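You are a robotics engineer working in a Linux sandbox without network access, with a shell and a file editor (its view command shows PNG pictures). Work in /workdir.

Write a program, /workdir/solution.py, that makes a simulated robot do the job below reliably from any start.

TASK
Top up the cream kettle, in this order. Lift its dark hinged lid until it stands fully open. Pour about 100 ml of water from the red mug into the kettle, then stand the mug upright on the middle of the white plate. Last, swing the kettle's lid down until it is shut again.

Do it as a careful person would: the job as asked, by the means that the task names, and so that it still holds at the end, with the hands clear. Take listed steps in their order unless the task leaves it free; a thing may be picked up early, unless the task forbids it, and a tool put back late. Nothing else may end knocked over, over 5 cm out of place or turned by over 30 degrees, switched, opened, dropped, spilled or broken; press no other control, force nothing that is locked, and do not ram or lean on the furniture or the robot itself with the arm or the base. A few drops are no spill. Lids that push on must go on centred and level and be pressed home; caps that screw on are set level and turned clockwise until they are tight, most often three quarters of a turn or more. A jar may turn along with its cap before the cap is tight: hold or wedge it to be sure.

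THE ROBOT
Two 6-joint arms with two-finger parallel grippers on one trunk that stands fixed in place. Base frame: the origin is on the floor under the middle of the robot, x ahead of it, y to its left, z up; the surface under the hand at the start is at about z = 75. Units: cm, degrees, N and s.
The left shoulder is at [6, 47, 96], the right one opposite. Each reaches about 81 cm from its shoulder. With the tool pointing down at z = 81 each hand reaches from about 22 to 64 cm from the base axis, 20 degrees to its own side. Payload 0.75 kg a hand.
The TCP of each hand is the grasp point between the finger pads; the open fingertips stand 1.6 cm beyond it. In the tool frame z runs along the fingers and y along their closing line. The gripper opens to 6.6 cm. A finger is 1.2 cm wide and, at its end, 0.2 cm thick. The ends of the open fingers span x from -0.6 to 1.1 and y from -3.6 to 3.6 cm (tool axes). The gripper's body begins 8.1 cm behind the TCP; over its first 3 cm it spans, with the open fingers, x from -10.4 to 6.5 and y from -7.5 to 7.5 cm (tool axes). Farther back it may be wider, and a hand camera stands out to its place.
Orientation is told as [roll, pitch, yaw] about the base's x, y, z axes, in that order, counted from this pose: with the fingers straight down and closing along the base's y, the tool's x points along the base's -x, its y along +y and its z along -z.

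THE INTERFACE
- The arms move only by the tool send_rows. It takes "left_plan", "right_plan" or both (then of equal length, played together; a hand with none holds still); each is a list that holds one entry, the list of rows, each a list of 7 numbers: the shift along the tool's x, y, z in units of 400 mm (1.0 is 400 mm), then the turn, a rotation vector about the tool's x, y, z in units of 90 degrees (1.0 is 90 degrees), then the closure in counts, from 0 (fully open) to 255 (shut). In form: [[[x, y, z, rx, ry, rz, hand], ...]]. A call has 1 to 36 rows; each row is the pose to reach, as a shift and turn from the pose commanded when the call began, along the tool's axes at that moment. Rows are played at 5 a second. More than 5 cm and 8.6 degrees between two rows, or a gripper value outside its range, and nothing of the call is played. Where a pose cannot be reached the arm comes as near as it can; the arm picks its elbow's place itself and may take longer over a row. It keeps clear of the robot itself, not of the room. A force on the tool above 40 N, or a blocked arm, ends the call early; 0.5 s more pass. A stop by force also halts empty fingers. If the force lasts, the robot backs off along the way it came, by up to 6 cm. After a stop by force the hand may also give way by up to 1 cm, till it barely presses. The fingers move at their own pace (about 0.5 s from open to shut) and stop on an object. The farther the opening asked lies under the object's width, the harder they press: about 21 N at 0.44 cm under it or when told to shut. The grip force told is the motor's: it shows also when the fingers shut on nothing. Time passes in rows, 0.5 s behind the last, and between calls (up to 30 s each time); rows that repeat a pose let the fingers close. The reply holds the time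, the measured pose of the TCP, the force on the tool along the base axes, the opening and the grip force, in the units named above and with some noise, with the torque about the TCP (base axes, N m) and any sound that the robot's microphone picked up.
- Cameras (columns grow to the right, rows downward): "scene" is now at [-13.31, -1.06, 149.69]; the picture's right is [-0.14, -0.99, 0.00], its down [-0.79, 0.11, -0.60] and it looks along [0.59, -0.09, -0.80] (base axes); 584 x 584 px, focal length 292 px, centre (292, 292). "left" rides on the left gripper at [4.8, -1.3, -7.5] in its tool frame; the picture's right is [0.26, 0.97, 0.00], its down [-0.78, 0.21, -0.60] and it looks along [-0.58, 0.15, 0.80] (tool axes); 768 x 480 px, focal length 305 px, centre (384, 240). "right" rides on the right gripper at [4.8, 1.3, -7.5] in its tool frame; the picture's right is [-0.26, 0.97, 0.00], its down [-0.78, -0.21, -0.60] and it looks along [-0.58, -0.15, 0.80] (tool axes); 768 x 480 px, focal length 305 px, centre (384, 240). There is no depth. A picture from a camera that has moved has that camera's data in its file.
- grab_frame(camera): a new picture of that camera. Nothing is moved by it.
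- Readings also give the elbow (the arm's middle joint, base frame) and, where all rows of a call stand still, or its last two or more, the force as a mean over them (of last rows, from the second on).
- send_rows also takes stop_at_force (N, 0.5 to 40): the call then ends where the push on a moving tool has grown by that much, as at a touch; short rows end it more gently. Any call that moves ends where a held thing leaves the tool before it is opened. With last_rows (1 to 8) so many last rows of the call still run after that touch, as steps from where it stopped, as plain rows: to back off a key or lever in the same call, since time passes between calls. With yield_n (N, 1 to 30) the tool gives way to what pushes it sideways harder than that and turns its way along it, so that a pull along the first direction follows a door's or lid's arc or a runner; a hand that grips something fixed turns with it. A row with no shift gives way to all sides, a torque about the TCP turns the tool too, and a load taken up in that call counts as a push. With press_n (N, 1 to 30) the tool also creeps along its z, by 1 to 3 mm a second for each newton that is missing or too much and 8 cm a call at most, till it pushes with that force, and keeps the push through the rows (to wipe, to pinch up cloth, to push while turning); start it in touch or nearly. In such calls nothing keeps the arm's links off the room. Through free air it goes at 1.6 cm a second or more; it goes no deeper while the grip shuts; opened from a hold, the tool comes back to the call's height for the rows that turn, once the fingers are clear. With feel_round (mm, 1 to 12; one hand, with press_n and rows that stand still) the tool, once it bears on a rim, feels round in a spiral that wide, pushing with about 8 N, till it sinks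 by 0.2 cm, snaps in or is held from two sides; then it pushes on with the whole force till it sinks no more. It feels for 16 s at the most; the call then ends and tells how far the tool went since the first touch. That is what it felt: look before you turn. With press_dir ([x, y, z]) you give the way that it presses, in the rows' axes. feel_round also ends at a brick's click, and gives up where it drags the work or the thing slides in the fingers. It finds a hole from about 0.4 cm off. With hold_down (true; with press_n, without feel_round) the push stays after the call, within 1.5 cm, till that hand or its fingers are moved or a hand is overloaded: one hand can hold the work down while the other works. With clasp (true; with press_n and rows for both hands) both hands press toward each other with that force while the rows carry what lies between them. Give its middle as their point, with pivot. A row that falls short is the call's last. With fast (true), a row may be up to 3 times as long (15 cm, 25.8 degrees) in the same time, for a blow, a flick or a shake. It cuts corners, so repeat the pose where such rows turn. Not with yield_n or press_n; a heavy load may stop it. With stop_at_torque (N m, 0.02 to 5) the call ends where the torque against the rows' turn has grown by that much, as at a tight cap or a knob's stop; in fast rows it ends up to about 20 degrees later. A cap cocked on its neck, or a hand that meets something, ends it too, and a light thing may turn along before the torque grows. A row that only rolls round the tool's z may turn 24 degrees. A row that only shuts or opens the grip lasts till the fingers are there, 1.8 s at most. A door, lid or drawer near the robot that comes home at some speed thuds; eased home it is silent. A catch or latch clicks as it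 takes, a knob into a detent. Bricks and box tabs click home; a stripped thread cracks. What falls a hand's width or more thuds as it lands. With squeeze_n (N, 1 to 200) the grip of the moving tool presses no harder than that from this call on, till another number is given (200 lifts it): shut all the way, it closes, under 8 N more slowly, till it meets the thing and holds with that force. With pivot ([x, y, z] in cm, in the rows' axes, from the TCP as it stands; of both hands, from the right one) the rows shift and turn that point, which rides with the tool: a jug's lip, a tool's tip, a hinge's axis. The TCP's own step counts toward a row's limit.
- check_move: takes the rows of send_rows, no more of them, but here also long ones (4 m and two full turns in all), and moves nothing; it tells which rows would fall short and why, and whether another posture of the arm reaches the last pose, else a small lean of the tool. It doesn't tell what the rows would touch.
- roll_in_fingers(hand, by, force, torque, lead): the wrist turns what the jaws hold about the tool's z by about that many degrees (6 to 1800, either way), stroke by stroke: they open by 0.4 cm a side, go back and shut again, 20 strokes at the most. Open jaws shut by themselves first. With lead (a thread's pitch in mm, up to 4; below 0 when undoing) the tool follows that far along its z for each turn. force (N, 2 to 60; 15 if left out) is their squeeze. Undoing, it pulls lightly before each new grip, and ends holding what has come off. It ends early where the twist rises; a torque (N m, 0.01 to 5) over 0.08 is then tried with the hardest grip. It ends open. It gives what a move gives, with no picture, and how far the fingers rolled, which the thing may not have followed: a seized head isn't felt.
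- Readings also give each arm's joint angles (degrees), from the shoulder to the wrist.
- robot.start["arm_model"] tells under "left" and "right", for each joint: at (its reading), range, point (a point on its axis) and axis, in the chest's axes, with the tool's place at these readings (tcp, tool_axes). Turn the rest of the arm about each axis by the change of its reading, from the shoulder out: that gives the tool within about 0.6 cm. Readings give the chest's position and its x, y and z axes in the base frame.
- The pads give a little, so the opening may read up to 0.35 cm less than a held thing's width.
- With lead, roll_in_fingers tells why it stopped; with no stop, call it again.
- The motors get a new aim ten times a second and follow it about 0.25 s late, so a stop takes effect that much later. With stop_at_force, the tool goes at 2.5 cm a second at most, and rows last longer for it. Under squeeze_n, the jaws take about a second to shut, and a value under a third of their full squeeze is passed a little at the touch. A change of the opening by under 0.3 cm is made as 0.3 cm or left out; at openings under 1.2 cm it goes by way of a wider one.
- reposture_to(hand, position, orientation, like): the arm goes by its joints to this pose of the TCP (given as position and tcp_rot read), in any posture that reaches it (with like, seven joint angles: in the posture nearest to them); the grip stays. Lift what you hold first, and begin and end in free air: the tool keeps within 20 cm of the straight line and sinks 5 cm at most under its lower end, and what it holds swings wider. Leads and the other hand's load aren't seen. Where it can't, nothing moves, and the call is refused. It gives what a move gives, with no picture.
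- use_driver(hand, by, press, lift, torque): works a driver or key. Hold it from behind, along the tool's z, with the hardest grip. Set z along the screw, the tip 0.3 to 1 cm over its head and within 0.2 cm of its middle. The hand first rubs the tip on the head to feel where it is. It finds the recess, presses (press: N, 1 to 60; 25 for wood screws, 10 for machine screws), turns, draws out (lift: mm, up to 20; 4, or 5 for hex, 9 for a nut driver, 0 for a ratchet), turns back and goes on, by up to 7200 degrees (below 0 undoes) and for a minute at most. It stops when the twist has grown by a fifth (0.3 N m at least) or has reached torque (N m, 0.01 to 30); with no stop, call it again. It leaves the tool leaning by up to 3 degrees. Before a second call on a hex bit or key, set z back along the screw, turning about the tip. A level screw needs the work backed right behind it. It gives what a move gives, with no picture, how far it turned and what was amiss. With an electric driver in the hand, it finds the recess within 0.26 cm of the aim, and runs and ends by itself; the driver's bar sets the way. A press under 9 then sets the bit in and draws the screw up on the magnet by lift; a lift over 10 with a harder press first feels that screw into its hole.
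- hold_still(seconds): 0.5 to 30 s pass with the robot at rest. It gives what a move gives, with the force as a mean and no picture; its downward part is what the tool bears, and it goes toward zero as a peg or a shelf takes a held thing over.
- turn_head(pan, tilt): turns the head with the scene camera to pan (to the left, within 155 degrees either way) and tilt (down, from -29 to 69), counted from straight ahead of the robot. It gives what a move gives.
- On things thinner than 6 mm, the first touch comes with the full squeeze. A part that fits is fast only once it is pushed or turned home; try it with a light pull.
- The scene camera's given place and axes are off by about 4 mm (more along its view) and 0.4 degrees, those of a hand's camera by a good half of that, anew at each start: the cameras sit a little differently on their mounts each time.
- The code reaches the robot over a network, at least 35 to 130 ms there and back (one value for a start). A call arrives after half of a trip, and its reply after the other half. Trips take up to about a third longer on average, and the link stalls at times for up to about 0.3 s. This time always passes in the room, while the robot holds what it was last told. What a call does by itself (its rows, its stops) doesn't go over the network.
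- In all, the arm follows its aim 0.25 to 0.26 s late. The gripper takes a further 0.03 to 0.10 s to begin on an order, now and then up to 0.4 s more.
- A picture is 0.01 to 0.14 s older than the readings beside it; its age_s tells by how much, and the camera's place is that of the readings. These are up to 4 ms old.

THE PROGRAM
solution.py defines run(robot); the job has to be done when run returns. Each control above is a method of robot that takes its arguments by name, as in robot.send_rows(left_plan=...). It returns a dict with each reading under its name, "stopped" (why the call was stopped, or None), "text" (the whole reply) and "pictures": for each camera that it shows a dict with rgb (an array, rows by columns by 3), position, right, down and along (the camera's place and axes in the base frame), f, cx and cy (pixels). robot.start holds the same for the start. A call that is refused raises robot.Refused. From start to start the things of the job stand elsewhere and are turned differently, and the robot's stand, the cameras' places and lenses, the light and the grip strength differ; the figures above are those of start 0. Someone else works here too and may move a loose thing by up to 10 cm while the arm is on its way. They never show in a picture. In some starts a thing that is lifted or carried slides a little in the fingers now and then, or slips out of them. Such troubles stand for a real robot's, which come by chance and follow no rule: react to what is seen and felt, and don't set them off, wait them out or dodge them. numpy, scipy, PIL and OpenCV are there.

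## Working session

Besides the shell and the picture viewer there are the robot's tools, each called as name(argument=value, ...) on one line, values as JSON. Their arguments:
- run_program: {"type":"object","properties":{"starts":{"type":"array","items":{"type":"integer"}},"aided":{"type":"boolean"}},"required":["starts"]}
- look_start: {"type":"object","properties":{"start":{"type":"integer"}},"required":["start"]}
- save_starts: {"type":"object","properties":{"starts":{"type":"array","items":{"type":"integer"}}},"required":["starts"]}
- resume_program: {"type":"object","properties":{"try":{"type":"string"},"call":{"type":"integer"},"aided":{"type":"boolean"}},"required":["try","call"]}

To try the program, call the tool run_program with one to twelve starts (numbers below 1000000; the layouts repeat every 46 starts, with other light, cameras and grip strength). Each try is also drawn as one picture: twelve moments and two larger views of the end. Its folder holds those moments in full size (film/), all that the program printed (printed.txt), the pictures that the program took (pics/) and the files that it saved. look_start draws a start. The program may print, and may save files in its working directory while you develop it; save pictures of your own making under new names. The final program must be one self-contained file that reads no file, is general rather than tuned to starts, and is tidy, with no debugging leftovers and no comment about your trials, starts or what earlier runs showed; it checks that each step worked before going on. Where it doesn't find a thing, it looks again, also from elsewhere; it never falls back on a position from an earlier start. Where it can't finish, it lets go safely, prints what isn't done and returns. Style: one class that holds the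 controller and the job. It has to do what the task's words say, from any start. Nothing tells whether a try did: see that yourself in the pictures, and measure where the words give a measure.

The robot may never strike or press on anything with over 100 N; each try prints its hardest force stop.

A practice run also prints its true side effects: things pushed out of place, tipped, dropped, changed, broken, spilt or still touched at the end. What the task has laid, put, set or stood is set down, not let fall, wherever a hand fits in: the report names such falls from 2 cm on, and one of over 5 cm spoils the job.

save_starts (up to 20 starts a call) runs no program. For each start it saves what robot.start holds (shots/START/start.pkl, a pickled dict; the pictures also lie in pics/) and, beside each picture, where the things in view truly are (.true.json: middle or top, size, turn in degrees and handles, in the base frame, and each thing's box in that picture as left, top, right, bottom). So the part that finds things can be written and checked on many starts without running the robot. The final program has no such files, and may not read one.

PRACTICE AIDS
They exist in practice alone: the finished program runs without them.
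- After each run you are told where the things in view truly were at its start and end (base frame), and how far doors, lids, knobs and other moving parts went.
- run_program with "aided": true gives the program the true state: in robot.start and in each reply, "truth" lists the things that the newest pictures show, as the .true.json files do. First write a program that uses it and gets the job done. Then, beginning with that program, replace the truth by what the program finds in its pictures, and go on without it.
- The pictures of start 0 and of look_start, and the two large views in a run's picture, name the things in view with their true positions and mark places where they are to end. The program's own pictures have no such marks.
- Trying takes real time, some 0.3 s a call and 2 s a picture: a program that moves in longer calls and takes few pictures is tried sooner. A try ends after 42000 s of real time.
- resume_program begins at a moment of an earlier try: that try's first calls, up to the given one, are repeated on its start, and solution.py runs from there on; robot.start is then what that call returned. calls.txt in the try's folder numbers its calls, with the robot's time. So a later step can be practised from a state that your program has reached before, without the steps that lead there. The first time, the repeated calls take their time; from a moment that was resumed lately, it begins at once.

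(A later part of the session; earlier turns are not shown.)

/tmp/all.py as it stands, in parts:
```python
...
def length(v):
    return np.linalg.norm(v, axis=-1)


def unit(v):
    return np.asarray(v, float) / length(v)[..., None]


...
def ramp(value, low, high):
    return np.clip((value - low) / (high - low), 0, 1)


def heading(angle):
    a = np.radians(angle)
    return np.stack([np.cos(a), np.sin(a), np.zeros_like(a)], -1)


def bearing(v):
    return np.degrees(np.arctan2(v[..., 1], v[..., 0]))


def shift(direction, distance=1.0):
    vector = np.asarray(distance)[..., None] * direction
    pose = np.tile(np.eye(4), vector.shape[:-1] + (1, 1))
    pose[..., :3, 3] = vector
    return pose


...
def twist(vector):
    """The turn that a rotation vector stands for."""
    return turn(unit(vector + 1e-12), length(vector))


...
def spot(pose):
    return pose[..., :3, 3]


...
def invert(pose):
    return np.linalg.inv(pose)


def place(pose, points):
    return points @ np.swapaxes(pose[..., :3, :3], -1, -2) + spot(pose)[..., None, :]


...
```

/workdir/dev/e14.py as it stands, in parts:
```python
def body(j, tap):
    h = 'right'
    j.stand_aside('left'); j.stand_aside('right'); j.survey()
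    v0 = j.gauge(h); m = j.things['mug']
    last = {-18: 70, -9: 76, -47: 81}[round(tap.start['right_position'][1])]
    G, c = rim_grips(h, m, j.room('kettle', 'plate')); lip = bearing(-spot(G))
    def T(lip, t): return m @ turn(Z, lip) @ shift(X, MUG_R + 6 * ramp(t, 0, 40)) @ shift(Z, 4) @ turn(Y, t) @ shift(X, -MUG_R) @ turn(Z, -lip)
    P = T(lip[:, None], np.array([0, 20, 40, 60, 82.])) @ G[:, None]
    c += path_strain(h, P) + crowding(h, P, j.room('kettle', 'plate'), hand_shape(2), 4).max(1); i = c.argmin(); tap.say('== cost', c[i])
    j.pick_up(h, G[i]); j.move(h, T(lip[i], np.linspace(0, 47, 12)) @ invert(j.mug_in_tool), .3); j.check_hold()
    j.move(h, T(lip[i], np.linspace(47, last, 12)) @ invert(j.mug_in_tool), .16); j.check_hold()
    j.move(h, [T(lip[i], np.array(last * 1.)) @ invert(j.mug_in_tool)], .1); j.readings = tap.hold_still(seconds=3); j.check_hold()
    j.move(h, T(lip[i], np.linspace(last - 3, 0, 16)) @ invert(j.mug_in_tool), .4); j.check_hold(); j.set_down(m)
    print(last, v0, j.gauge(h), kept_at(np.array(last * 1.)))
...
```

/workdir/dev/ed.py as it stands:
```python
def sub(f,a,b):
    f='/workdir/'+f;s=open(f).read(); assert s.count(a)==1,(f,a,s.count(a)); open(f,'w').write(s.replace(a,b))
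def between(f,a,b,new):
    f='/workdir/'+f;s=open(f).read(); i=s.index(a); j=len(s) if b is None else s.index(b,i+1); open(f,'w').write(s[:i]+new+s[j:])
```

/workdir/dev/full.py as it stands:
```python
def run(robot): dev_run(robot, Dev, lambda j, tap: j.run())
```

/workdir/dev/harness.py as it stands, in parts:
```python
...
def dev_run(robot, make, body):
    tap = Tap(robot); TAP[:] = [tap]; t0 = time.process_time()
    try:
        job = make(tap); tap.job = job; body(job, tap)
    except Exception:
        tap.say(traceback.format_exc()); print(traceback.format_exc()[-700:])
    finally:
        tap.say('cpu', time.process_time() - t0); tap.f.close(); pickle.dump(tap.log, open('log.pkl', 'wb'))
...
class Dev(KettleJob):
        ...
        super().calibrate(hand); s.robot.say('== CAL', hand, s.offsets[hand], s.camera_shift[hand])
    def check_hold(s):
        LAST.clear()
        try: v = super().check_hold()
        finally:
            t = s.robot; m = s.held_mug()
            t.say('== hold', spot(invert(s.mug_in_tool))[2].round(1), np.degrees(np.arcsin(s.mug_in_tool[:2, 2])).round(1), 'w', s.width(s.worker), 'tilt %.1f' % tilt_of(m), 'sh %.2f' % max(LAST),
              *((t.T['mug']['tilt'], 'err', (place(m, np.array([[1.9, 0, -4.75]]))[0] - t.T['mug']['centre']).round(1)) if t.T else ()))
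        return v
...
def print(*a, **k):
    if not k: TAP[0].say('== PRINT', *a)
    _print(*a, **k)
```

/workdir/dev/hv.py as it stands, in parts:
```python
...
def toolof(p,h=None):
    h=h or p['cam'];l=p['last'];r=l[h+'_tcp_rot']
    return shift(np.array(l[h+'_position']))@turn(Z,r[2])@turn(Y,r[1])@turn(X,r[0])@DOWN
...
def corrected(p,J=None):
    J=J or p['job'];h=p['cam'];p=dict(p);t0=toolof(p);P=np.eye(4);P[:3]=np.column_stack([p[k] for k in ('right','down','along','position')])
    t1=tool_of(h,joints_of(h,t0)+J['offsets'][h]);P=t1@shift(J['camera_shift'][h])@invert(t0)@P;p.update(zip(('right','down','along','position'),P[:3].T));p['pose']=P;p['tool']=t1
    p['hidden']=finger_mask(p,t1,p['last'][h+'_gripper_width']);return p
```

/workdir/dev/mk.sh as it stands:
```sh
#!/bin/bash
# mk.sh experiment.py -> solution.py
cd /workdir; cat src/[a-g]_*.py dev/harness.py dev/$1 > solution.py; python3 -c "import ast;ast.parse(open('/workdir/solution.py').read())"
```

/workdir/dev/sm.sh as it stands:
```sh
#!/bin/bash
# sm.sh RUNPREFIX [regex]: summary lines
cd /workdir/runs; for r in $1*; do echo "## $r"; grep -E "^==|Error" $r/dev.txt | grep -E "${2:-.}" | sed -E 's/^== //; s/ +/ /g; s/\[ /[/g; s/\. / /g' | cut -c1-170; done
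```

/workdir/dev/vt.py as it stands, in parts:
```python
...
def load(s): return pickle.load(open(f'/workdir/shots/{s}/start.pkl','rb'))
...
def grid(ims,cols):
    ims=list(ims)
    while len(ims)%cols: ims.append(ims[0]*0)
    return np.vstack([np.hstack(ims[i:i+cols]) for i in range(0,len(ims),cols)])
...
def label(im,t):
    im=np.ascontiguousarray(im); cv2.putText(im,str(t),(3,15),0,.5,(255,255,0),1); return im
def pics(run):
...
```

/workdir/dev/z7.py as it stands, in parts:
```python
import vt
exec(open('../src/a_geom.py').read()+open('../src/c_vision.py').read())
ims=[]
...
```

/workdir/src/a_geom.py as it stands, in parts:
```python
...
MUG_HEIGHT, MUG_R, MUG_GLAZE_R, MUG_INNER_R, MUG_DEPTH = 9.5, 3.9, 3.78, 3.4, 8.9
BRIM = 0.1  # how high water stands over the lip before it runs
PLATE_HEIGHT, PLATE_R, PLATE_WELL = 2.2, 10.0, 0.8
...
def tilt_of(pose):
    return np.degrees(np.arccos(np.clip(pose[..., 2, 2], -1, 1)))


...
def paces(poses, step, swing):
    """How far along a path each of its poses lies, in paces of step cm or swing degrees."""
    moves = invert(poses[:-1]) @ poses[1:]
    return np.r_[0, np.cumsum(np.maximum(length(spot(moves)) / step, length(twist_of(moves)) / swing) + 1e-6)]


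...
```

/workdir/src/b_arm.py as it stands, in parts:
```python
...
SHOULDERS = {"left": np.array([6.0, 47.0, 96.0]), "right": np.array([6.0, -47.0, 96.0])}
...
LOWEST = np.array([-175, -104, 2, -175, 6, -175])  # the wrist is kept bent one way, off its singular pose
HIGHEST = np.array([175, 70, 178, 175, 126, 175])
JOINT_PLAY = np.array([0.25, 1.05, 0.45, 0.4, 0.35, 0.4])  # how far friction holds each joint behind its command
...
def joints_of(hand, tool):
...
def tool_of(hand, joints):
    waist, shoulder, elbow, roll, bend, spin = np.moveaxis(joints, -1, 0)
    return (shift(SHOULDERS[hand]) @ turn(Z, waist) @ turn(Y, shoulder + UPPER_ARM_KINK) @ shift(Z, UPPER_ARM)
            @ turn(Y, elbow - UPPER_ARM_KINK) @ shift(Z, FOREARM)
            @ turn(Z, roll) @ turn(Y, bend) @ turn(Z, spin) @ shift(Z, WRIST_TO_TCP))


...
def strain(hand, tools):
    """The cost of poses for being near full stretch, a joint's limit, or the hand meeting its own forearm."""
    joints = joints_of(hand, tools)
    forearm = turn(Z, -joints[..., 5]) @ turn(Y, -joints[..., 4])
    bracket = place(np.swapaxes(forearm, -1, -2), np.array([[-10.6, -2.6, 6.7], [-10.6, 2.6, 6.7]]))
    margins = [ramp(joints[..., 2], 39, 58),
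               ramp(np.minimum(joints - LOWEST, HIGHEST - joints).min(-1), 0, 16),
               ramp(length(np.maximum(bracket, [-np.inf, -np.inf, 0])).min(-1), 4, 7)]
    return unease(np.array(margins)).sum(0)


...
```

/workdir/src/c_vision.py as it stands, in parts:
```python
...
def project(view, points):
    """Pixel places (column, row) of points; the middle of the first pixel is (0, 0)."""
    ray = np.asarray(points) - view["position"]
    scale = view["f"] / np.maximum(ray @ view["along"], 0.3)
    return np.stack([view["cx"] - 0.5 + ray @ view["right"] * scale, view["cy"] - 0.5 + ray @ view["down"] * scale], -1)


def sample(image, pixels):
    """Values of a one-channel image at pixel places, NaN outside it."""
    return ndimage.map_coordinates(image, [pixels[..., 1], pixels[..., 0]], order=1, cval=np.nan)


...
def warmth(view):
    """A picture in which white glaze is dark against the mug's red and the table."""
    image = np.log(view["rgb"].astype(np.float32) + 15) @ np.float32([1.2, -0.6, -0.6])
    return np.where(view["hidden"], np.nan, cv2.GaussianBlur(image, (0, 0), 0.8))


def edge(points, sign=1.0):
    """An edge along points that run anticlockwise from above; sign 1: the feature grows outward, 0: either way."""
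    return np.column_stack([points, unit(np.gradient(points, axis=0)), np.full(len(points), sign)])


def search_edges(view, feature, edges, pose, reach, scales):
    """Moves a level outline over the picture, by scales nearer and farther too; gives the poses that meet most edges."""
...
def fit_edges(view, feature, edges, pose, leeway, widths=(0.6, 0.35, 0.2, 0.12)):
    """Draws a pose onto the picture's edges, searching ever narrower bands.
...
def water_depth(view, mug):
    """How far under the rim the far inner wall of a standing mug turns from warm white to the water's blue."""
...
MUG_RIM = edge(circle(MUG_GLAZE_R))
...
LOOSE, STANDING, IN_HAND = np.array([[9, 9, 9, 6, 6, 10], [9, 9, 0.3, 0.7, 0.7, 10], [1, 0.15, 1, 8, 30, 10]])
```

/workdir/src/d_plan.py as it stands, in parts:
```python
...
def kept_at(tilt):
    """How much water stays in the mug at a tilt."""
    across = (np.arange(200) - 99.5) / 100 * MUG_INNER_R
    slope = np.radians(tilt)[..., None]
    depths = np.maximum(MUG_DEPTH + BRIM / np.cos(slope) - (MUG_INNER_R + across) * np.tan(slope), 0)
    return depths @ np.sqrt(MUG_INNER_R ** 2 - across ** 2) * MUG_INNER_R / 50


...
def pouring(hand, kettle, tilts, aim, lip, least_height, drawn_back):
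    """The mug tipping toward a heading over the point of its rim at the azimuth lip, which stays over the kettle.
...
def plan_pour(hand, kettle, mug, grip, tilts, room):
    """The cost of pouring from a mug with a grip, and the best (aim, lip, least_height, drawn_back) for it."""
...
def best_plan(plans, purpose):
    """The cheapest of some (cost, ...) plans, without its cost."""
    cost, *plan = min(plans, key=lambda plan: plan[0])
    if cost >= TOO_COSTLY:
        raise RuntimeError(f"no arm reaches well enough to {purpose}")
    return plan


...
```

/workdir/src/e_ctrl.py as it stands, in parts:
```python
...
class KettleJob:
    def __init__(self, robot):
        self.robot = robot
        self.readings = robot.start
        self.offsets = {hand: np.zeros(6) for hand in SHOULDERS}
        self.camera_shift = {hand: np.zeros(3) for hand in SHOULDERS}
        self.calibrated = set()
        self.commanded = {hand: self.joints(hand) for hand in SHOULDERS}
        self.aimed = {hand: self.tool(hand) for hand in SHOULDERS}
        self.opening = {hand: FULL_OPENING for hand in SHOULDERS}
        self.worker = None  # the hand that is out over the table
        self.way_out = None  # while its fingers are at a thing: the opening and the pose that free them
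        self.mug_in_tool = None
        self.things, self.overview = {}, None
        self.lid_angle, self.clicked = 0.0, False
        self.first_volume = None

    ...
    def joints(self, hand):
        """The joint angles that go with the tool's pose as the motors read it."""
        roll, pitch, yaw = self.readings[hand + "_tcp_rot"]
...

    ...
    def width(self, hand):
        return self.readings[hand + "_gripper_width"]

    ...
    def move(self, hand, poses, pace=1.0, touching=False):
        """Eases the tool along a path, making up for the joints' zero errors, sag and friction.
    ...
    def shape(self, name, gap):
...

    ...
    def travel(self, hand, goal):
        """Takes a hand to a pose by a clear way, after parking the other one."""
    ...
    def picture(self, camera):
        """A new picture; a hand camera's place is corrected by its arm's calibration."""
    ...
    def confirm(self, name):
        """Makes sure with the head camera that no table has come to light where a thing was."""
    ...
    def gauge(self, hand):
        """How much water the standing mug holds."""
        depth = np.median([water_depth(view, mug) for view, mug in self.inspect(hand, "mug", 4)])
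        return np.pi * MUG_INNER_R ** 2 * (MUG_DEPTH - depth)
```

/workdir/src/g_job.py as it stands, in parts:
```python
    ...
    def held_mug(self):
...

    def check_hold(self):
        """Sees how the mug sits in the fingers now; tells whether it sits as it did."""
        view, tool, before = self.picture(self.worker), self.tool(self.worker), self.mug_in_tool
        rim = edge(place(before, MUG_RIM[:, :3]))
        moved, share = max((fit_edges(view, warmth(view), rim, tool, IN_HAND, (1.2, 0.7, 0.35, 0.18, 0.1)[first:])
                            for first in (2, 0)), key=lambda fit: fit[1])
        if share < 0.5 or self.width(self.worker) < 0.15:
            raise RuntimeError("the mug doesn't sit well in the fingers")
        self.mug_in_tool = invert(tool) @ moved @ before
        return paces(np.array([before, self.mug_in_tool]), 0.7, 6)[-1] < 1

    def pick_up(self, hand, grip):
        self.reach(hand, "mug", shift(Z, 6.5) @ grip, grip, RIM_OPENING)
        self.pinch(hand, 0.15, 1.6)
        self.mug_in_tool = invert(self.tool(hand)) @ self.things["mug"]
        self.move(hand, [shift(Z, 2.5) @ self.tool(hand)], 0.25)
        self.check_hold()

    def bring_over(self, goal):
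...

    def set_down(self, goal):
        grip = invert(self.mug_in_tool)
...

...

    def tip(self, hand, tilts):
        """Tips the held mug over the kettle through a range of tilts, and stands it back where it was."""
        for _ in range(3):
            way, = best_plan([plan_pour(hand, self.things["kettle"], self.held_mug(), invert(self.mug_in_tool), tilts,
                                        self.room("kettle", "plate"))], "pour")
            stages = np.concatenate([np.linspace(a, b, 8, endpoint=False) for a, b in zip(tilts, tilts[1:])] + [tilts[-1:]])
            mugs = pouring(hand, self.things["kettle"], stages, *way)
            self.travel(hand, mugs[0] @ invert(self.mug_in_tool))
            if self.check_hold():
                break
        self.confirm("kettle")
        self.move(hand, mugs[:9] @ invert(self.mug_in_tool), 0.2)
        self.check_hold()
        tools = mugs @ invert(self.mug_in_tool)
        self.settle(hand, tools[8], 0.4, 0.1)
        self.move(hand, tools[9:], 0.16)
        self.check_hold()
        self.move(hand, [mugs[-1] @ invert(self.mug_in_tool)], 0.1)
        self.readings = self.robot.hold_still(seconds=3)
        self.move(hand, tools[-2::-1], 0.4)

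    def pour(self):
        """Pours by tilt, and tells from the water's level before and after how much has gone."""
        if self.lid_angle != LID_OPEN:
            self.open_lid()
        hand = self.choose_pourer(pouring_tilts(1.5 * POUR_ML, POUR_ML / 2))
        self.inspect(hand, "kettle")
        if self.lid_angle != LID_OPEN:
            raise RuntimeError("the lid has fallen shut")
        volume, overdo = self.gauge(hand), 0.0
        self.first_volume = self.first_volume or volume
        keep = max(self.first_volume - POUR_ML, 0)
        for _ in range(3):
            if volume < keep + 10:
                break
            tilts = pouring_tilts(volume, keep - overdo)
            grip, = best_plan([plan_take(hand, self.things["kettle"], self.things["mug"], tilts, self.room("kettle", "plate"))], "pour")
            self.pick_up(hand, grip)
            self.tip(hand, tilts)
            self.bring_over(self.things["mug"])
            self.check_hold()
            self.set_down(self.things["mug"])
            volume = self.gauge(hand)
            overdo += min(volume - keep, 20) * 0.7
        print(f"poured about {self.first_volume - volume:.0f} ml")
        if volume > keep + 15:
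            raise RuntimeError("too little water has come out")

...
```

```bash
cd /workdir; dev/sm.sh 020 'gauge|cost|Error|tilt [678]'
```

```text
## 020_start13
 raise RuntimeError(f"the {hand} arm was stopped: {self.readings['stopped'] or 'out of reach'}")
RuntimeError: the right arm was stopped: out of reach
 raise RuntimeError(f"the {hand} arm was stopped: {self.readings['stopped'] or 'out of reach'}")
RuntimeError: the right arm was stopped: out of reach
## 020_start20
 raise RuntimeError(f"the {hand} arm was stopped: {self.readings['stopped'] or 'out of reach'}")
RuntimeError: the right arm was stopped: out of reach
 raise RuntimeError(f"the {hand} arm was stopped: {self.readings['stopped'] or 'out of reach'}")
RuntimeError: the right arm was stopped: out of reach
## 020_start9
gauge 135 [5.14 5.3 5.16 5.18]
cost 0.0
hold -1.9 [-0.4 1.7] w 0.48 tilt 81.3 sh 0.86 81 err [0.1 0.5 -0.1]
hold -1.9 [-0.5 1.8] w 0.48 tilt 81.9 sh 0.87 81 err [0.1 0.5 -0 ]
gauge 28 [8.06 8.42 8.08 8.2 ]
```

```bash
cd /workdir/dev; cat > q9.py <<'E'
from hv import *
import pickle,re
for run in sys.argv[1:]:
    L=pickle.load(open(f'/workdir/runs/{run}/log.pkl','rb'))
    for i,(t,r) in enumerate(L):
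        if 'out of reach' in r.get('text',''):
            h='right' if 'right_plan' in r['args'] else 'left'
            print(i,[l[:330] for l in r['text'].split('\n') if 'reach' in l]);rows=np.array(r['args'][h+'_plan'][0]);T0=tool_of(h,r['job']['commanded'][h])
            J=np.array([joints_of(h,T0@shift(w[:3]*40)@twist(w[3:6]*90)) for w in rows]);print(len(J),J[::4].round().astype(int).tolist(),r[h+'_joint angles'],r[h+'_position'])
print([(j['range']) for j in L[0][1]['arm_model']['right']['joints']] if 'joints' in L[0][1]['arm_model']['right'] else L[0][1]['arm_model']['right'].keys())
E
python3 q9.py 020_start13 020_start20
```

```text
16 ["right hand out of reach, approached as far as the arm can: row 7 (row 7: the arm would meet the robot's body; short by 0.5 cm and 2.0 degrees)"]
24 [[57, -23, 147, -33, 90, -82], [56, -23, 147, -27, 94, -77], [55, -23, 148, -15, 100, -66], [52, -23, 148, 1, 104, -52], [50, -23, 149, 18, 103, -37], [49, -22, 149, 28, 101, -28]] [56.1, -22.6, 0.0, 147.2, -23.3, 95.3, -73.4] [16.3, -45.77, 94.97]
15 ["right hand out of reach, approached as far as the arm can: row 9 (row 9: the arm would meet the robot's body; short by 1.0 cm and 4.0 degrees)"]
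24 [[49, -18, 143, -33, 88, -83], [48, -18, 144, -28, 92, -78], [47, -18, 144, -16, 98, -68], [44, -18, 145, 0, 103, -54], [42, -18, 145, 16, 103, -39], [41, -18, 145, 27, 101, -30]] [47.4, -17.8, 0.0, 143.4, -19.2, 96.2, -70.7] [16.39, -45.33, 94.94]
dict_keys(['at', 'range', 'point', 'axis', 'slides', 'tcp', 'tool_axes'])
```

```bash
cd /workdir/dev; python3 - <<'E'
from ed import *
sub('src/b_arm.py','[175, 70, 178,','[175, 70, 150,')
sub('src/b_arm.py',"or the hand meeting its own forearm.","or the hand meeting its own arm.")
sub('src/b_arm.py','''    margins = [ramp(joints[..., 2], 39, 58),
''','''    margins = [ramp(joints[..., 2], 39, 58),
               ramp(length((spot(tools) - SHOULDERS[hand])[..., :2]), 13, 21),
''')
E
cat > q6.py <<'E'
from hv import *
ims=[]
def looks(run):
    for q in vt.pics(run):
        if q['cam']=='scene' or 'inspect>locate' not in q['tag']: continue
        p=corrected(q);M=q['job']['things']['mug']
        if length(project(p,spot(M))-[384,200])>170 or length(spot(M)-p['position'])>26: continue
        f=warmth(p);M,sh=max((fit_edges(p,f,MUG_RIM,r,STANDING) for r in search_edges(p,f,MUG_RIM,M,5.,[1.])),key=lambda x:x[1])
        yield p,M
if __name__=='__main__':
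 for run in sys.argv[1:]:
  for p,M in [x for x in looks(run) if water_depth(*x)>6.5][:4]:
    c=spot(invert(M)@p['pose']);R=3.4
    az=bearing(-c)+np.arange(-140,140,1.5);d=np.arange(5,10,.025)
    W=R*heading(az)[None]-d[:,None,None]*Z
    px=project(p,place(M,W));im=np.dstack([np.nan_to_num(sample(p['rgb'][...,k].astype(float),px)) for k in range(3)])
    top=W+(c-W)*(-W[...,2:]/(c[2]-W[...,2:]));im[length(top)>3.4]=0
    im=np.clip(im*2,0,255).astype(np.uint8);im[::40,::10]=(255,255,0)
    u,v=project(p,spot(M)).astype(int);r=75
    ims+=[vt.label(im,'%.2f s%.0f'%(water_depth(p,M),np.degrees(np.arccos(unit(c)[2])))),cv2.resize(np.pad(p['rgb'],((r,r),(r,r),(0,0)))[v:v+2*r,u:u+2*r],im.shape[1::-1])]
 vt.out(vt.grid(ims,8))
E
python3 q6.py 020_start9 019_start0 019_start28
```

```text
(no output)
```

View /workdir/v/a.png

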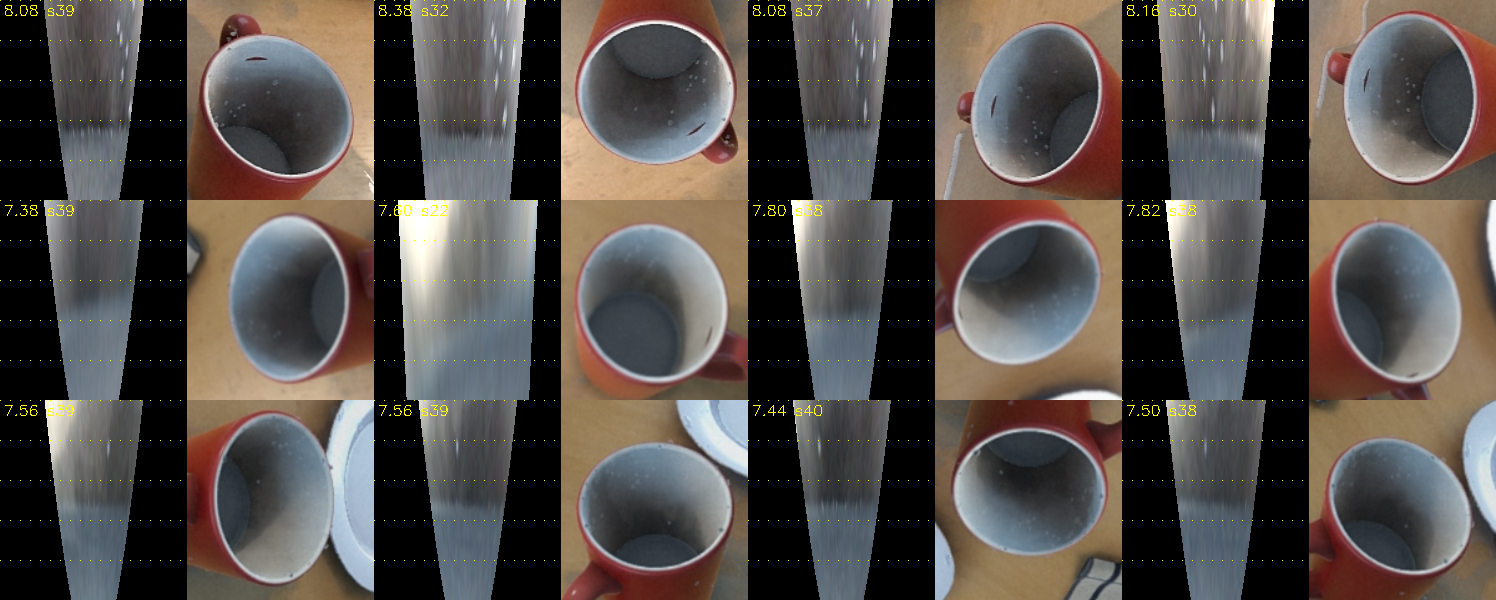

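```bash
cd /workdir/dev; sed -i 's/{-18: 70, -9: 76, -47: 81}/{-18: 70, -9: 76, -47: 79, -8: 84}/' e14.py; sed -i "s/print(traceback.format_exc()\[-700:\])/print(traceback.format_exc()[-200:])/" harness.py; ./mk.sh e14.py
```

```text
(no output)
```

run_program(starts=[20,13,11,34], aided=true)

```text
start 20: the program ran to its end; ended at 249 s after 87 calls; force stops 0; side effects: spilled 72 ml or g; something was spilt; picture: runs/021_start20/film.png
truly, at the start (base frame, cm): kettle lid middle [49.3, 8.6, 94.9], turned to -0.0 degrees (shut 0.0, open 82.0); mug middle [34.1, -10.2, 79.7], turned -78.0 degrees; kettle middle [50.5, 11.2, 84.8], turned 65.0 degrees; side plate middle [33.6, -44.2, 76.1], turned -124.0 degrees
truly, at the end (base frame, cm): kettle lid middle [49.3, 8.6, 94.9], turned to -0.0 degrees (shut 0.0, open 82.0); mug middle [33.8, -10.1, 79.7], turned -84.0 degrees; kettle middle [50.5, 11.2, 84.8], turned 65.0 degrees; side plate middle [33.6, -44.2, 76.1], turned -124.0 degrees; teaspoon middle [35.0, 60.0, 75.7], turned -90.0 degrees; kettle switch middle [60.3, 9.3, 77.2], turned to 0.0 degrees (shut 0.0, open 14.0); checked tea towel middle [67.9, -25.6, 75.1], its own corners [[62.0, -44.5, 75.1], [61.9, -44.4, 75.3], [87.4, -28.5, 75.3], [87.5, -28.6, 75.1]], 51% lying open; dial middle [55.0, 69.5, 79.8], turned to 0.0 degrees (shut 0.0, open 355.0); lid middle [57.0, 32.0, 85.3], turned -80.0 degrees
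truly, parts that move: kettle lid turns from 0 (shut) to 82 (open) degrees: -0 at the start, -0 to -0 on the way, -0 at the end; dial turns from 0 (shut) to 355 (open) degrees: 0 at the start, 0 to 0 on the way, 0 at the end; kettle switch turns from 0 (shut) to 14 (open) degrees: -0 at the start, -0 to -0 on the way, 0 at the end
70 148.8989254095417 70.09144537571095 69.32971553312545

start 13: the program ran to its end; ended at 231 s after 85 calls; force stops 0; side effects: spilled 119 ml or g; something was spilt; picture: runs/021_start13/film.png
truly, at the start (base frame, cm): kettle lid middle [45.2, 12.6, 94.9], turned to -0.0 degrees (shut 0.0, open 82.0); mug middle [28.9, -8.2, 79.7], turned -72.0 degrees; kettle middle [45.0, 15.4, 84.8], turned 96.0 degrees; side plate middle [29.6, -42.8, 76.1], turned -160.0 degrees
truly, at the end (base frame, cm): kettle lid middle [45.2, 12.6, 94.9], turned to -0.0 degrees (shut 0.0, open 82.0); mug middle [29.2, -8.2, 79.7], turned -69.0 degrees; kettle middle [45.0, 15.4, 84.8], turned 96.0 degrees; side plate middle [29.6, -42.8, 76.1], turned -160.0 degrees; lid middle [52.0, 37.0, 85.3], turned -80.0 degrees; teaspoon middle [30.0, 65.0, 75.7], turned -90.0 degrees; dial middle [50.0, 74.5, 79.8], turned to 0.0 degrees (shut 0.0, open 355.0); choc spread jar middle [52.0, 37.0, 80.5], turned -80.0 degrees
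truly, parts that move: kettle lid turns from 0 (shut) to 82 (open) degrees: -0 at the start, -0 to -0 on the way, -0 at the end; dial turns from 0 (shut) to 355 (open) degrees: 0 at the start, 0 to 0 on the way, 0 at the end
76 153.62011084935642 40.67482840455757 42.31781662522953

start 11: the program ran to its end; ended at 184 s after 64 calls; force stops 1, the hardest at 40 N; side effects: mug tipped; spilled 106 ml or g; mug is still touched; something was spilt; picture: runs/021_start11/film.png
truly, at the start (base frame, cm): kettle lid middle [50.4, 23.8, 94.9], turned to -0.0 degrees (shut 0.0, open 82.0); mug middle [32.3, 9.6, 79.7], turned 9.0 degrees; kettle middle [53.2, 23.5, 84.8], turned -6.0 degrees; side plate middle [33.5, -13.8, 76.1], turned 24.0 degrees
truly, at the end (base frame, cm): kettle lid middle [50.4, 23.8, 94.9], turned to -0.0 degrees (shut 0.0, open 82.0); mug middle [34.9, 7.4, 86.9], turned 21.0 degrees; kettle middle [53.2, 23.5, 84.8], turned -6.0 degrees; side plate middle [33.5, -13.8, 76.1], turned 24.0 degrees; kettle switch middle [54.6, 13.6, 77.2], turned to -0.0 degrees (shut 0.0, open 14.0); lid middle [57.0, 52.0, 85.3], turned -80.0 degrees; checked tea towel middle [67.9, -5.7, 75.2], its own corners [[62.0, -24.5, 75.1], [61.9, -24.4, 75.3], [87.4, -8.5, 75.3], [87.5, -8.6, 75.1]], 51% lying open; choc spread jar middle [57.0, 52.0, 80.5], turned -80.0 degrees; steel mixing bowl middle [77.6, 1.5, 80.2], turned -90.0 degrees; mug middle [73.9, 26.3, 79.8], turned -20.0 degrees
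truly, parts that move: kettle lid turns from 0 (shut) to 82 (open) degrees: -0 at the start, -0 to -0 on the way, -0 at the end; kettle switch turns from 0 (shut) to 14 (open) degrees: -0 at the start, -0 to -0 on the way, -0 at the end
ntimeError: the right arm was stopped: stopped in row 6 (right hand): the force on the tool passed its limit at 40 N (the readings are from after the stop); the commanded pose is now the measured one

start 34: the program ran to its end; ended at 237 s after 86 calls; force stops 0; side effects: spilled 140 ml or g; something was spilt; picture: runs/021_start34/film.png
truly, at the start (base frame, cm): kettle lid middle [54.2, 23.0, 94.9], turned to -0.0 degrees (shut 0.0, open 82.0); mug middle [36.3, -5.4, 79.7], turned -55.0 degrees; kettle middle [51.4, 23.3, 84.8], turned 175.0 degrees; side plate middle [30.7, -31.6, 76.1], turned -83.0 degrees
truly, at the end (base frame, cm): kettle lid middle [54.2, 23.0, 94.9], turned to -0.0 degrees (shut 0.0, open 82.0); mug middle [36.1, -5.6, 79.7], turned -61.0 degrees; kettle middle [51.4, 23.3, 84.8], turned 175.0 degrees; side plate middle [30.7, -31.6, 76.1], turned -83.0 degrees; checked tea towel middle [67.9, -15.7, 75.2], its own corners [[62.0, -34.5, 75.1], [61.9, -34.4, 75.3], [87.4, -18.5, 75.3], [87.5, -18.6, 75.1]], 51% lying open; lid middle [57.0, 42.0, 85.3], turned -80.0 degrees; teaspoon middle [35.0, 70.0, 75.7], turned -90.0 degrees; choc spread jar middle [57.0, 42.0, 80.5], turned -80.0 degrees
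truly, parts that move: kettle lid turns from 0 (shut) to 82 (open) degrees: -0 at the start, -0 to -0 on the way, -0 at the end; kettle switch turns from 0 (shut) to 14 (open) degrees: -0 at the start, -0 to -0 on the way, -0 at the end
84 153.62011084935642 14.163556319444048 13.988062934472921
```

```bash
cd /workdir; dev/sm.sh 021 'gauge|Error|tilt [678]'
```

```text
## 021_start11
gauge 144 [4.9 4.92 4.94 4.94]
hold -1.7 [-22.6 -0.6] w 0.55 tilt 79.0 sh 0.93 79 err [-0.1 0.7 0.1]
hold -1.8 [-22.4 -0.5] w 0.55 tilt 79.3 sh 0.95 79 err [-0 0.6 0.1]
 raise RuntimeError(f"the {hand} arm was stopped: {self.readings['stopped'] or 'out of reach'}")
RuntimeError: the right arm was stopped: stopped in row 6 (right hand): the force on the tool passed its limit at 40 N (the readings are from after the stop); the command
PRINT ntimeError: the right arm was stopped: stopped in row 6 (right hand): the force on the tool passed its limit at 40 N (the readings are from after the stop); the com
## 021_start13
gauge 154 [4.68 4.66 4.7 4.62]
hold -1.6 [-0.2 0.9] w 0.46 tilt 75.9 sh 0.99 77 err [0.5 -0.9 0 ]
hold -1.6 [-0.1 1.1] w 0.46 tilt 76.3 sh 0.98 77 err [0.5 -0.9 0 ]
gauge 41 [7.74 7.92 7.72 7.82]
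## 021_start20
gauge 149 [4.72 4.76 4.84 4.86]
hold -1.4 [0.4 0.6] w 0.4 tilt 69.5 sh 0.90 70 err [-0.1 0.7 -0.1]
hold -1.4 [-2.2 -0.6] w 0.36 tilt 71.3 sh 0.92 71 err [-0 0.8 -0.2]
gauge 70 [6.96 6.94 7.04 6.98]
## 021_start34
gauge 154 [4.64 4.8 4.64 4.7 ]
hold -1.8 [-0.3 1.2] w 0.46 tilt 83.5 sh 0.97 84 err [-0.1 -0.5 -0.2]
hold -1.8 [-0.3 0.9] w 0.46 tilt 83.8 sh 0.96 84 err [-0.1 -0.5 -0.2]
gauge 14 [8.46 8.6 8.34 8.56]
```

```bash
cd /workdir/dev; cat > q10.py <<'E'
from hv import *
import pickle,os
L=pickle.load(open('/workdir/runs/021_start11/log.pkl','rb'))
for t,r in L[-9:]:
    if 'right_force' in r: print(t,r['right_position'],r['right_force'],joints_of('right',toolof({'last':r},'right')).round())
D=[]
for run in os.listdir('/workdir/runs'):
    if run<'017': continue
    for t,r in pickle.load(open(f'/workdir/runs/{run}/log.pkl','rb'))[1:]:
        for h in SHOULDERS:
            if h+'_plan' in r['args']: D.append((*joints_of(h,toolof({'last':r},h))[[2,4]],length(np.array(r[h+'_force']))))
D=np.array(D)
for a in (20,40,45,50,55,60,70,90):
    m=(D[:,0]>=a)&(D[:,0]<(a+5 if 40<=a<60 else a+20));print(a,m.sum(),np.percentile(D[m,2],[50,95,100]).round() if m.any() else '',end='; ')
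E
python3 q10.py
```

```text
body>move [33.5, 8.47, 91.86] [-3.0, -2.6, -0.5] [ 50.  49.  53.  51.  70. -25.]
body>move [34.4, 7.93, 92.24] [-10.8, -10.2, -2.0] [ 46.  56.  47.  65.  79. -23.]
body>move [36.14, 7.34, 93.53] [-13.9, -12.3, -0.3] [ 43.  64.  39.  79.  87. -19.]
body>move [35.94, 7.48, 93.09] [23.8, 21.7, -8.0] [ 43.  64.  40.  80.  87. -20.]
body [35.94, 7.48, 93.09] [23.5, 21.0, -8.4] [ 43.  64.  40.  80.  87. -20.]
body>move [35.5, 7.4, 92.14] [-18.5, -15.8, 1.2] [ 43.  63.  42.  77.  86. -21.]
20 2 [26. 32. 33.]; 40 1 [24. 24. 24.]; 45 1 [15. 15. 15.]; 50 13 [24. 28. 29.]; 55 51 [14. 26. 29.]; 60 166 [16. 25. 29.]; 70 256 [15. 22. 24.]; 90 176 [14. 19. 22.]; 
```

```bash
cd /workdir/dev; python3 - <<'E'
from ed import *
sub('src/a_geom.py','BRIM = 0.1 ','ML_PER_CM = 35.2  # of water standing in the mug\nBRIM = 0.1 ')
sub('src/d_plan.py','return depths @ np.sqrt(MUG_INNER_R ** 2 - across ** 2) * MUG_INNER_R / 50','return ML_PER_CM * np.average(depths, -1, np.sqrt(MUG_INNER_R ** 2 - across ** 2))')
sub('src/e_ctrl.py','np.pi * MUG_INNER_R ** 2 * (MUG_DEPTH - depth)','ML_PER_CM * (MUG_DEPTH - depth)')
sub('src/e_ctrl.py','''        self.mug_in_tool = None
''','''        self.mug_in_tool = None  # while it holds the mug
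        self.tipping = None  # while it tips the mug: the mug's path
''')
between('src/g_job.py','    def tip(','    def pour(','''    def tip(self, hand, tilts):
        """Brings the held mug over the kettle and tips it slowly through a range of tilts."""
        kettle, room = self.things["kettle"], self.room("kettle", "plate")
        for _ in range(3):
            way, = best_plan([plan_pour(hand, kettle, self.held_mug(), invert(self.mug_in_tool), tilts, room)], "pour")
            mugs = pouring(hand, kettle, np.interp(np.arange(33) / 8, range(5), tilts), *way)
            self.travel(hand, mugs[0] @ invert(self.mug_in_tool))
            if self.check_hold():
                break
        self.confirm("kettle")
        self.tipping = mugs
        for stage, pace in ((mugs[:9], 0.2), (mugs[9:], 0.16)):
            self.move(hand, stage @ invert(self.mug_in_tool), pace)
            self.check_hold()
            self.move(hand, stage[-1:] @ invert(self.mug_in_tool), 0.1)
        self.readings = self.robot.hold_still(seconds=3)

    def put_back(self):
        """Rights the held mug over the kettle and stands it where it was taken."""
        if self.tipping is not None:
            passed = np.searchsorted(tilt_of(self.tipping), tilt_of(self.held_mug()) - 1)
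            self.move(self.worker, self.tipping[:max(passed, 1)][::-1] @ invert(self.mug_in_tool), 0.35)
            self.tipping = None
        self.bring_over(self.things["mug"])
        self.see_hold()
        self.set_down(self.things["mug"])

''')
sub('src/g_job.py','''            self.bring_over(self.things["mug"])
            self.check_hold()
            self.set_down(self.things["mug"])
''','''            self.put_back()
''')
sub('src/g_job.py','''            self.bring_over(self.things["mug"])
            self.set_down(self.things["mug"])
        self.mug_in_tool = None
''','''            self.put_back()
        self.mug_in_tool = self.tipping = None
''')
between('src/g_job.py','    def check_hold','    def pick_up','''    def see_hold(self):
        """Takes from a picture how the mug sits in the fingers now; tells whether that could be seen."""
        view, tool = self.picture(self.worker), self.tool(self.worker)
        rim = edge(place(self.mug_in_tool, MUG_RIM[:, :3]))
        moved, share = max((fit_edges(view, warmth(view), rim, tool, IN_HAND, (1.2, 0.7, 0.35, 0.18, 0.1)[first:])
                            for first in (2, 0)), key=lambda fit: fit[1])
        if share > 0.5:
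            self.mug_in_tool = invert(tool) @ moved @ self.mug_in_tool
        return share > 0.5

    def check_hold(self):
        """Makes sure that the mug is held; tells whether it sits as it did."""
        before = self.mug_in_tool
        if self.width(self.worker) < 0.15 or not self.see_hold():
            raise RuntimeError("the mug doesn't sit well in the fingers")
        return paces(np.array([before, self.mug_in_tool]), 0.7, 6)[-1] < 1

''')
sub('dev/harness.py','def check_hold(s):','def see_hold(s):');sub('dev/harness.py','super().check_hold()','super().see_hold()')
E
./mk.sh full.py
```

```text
(no output)
```

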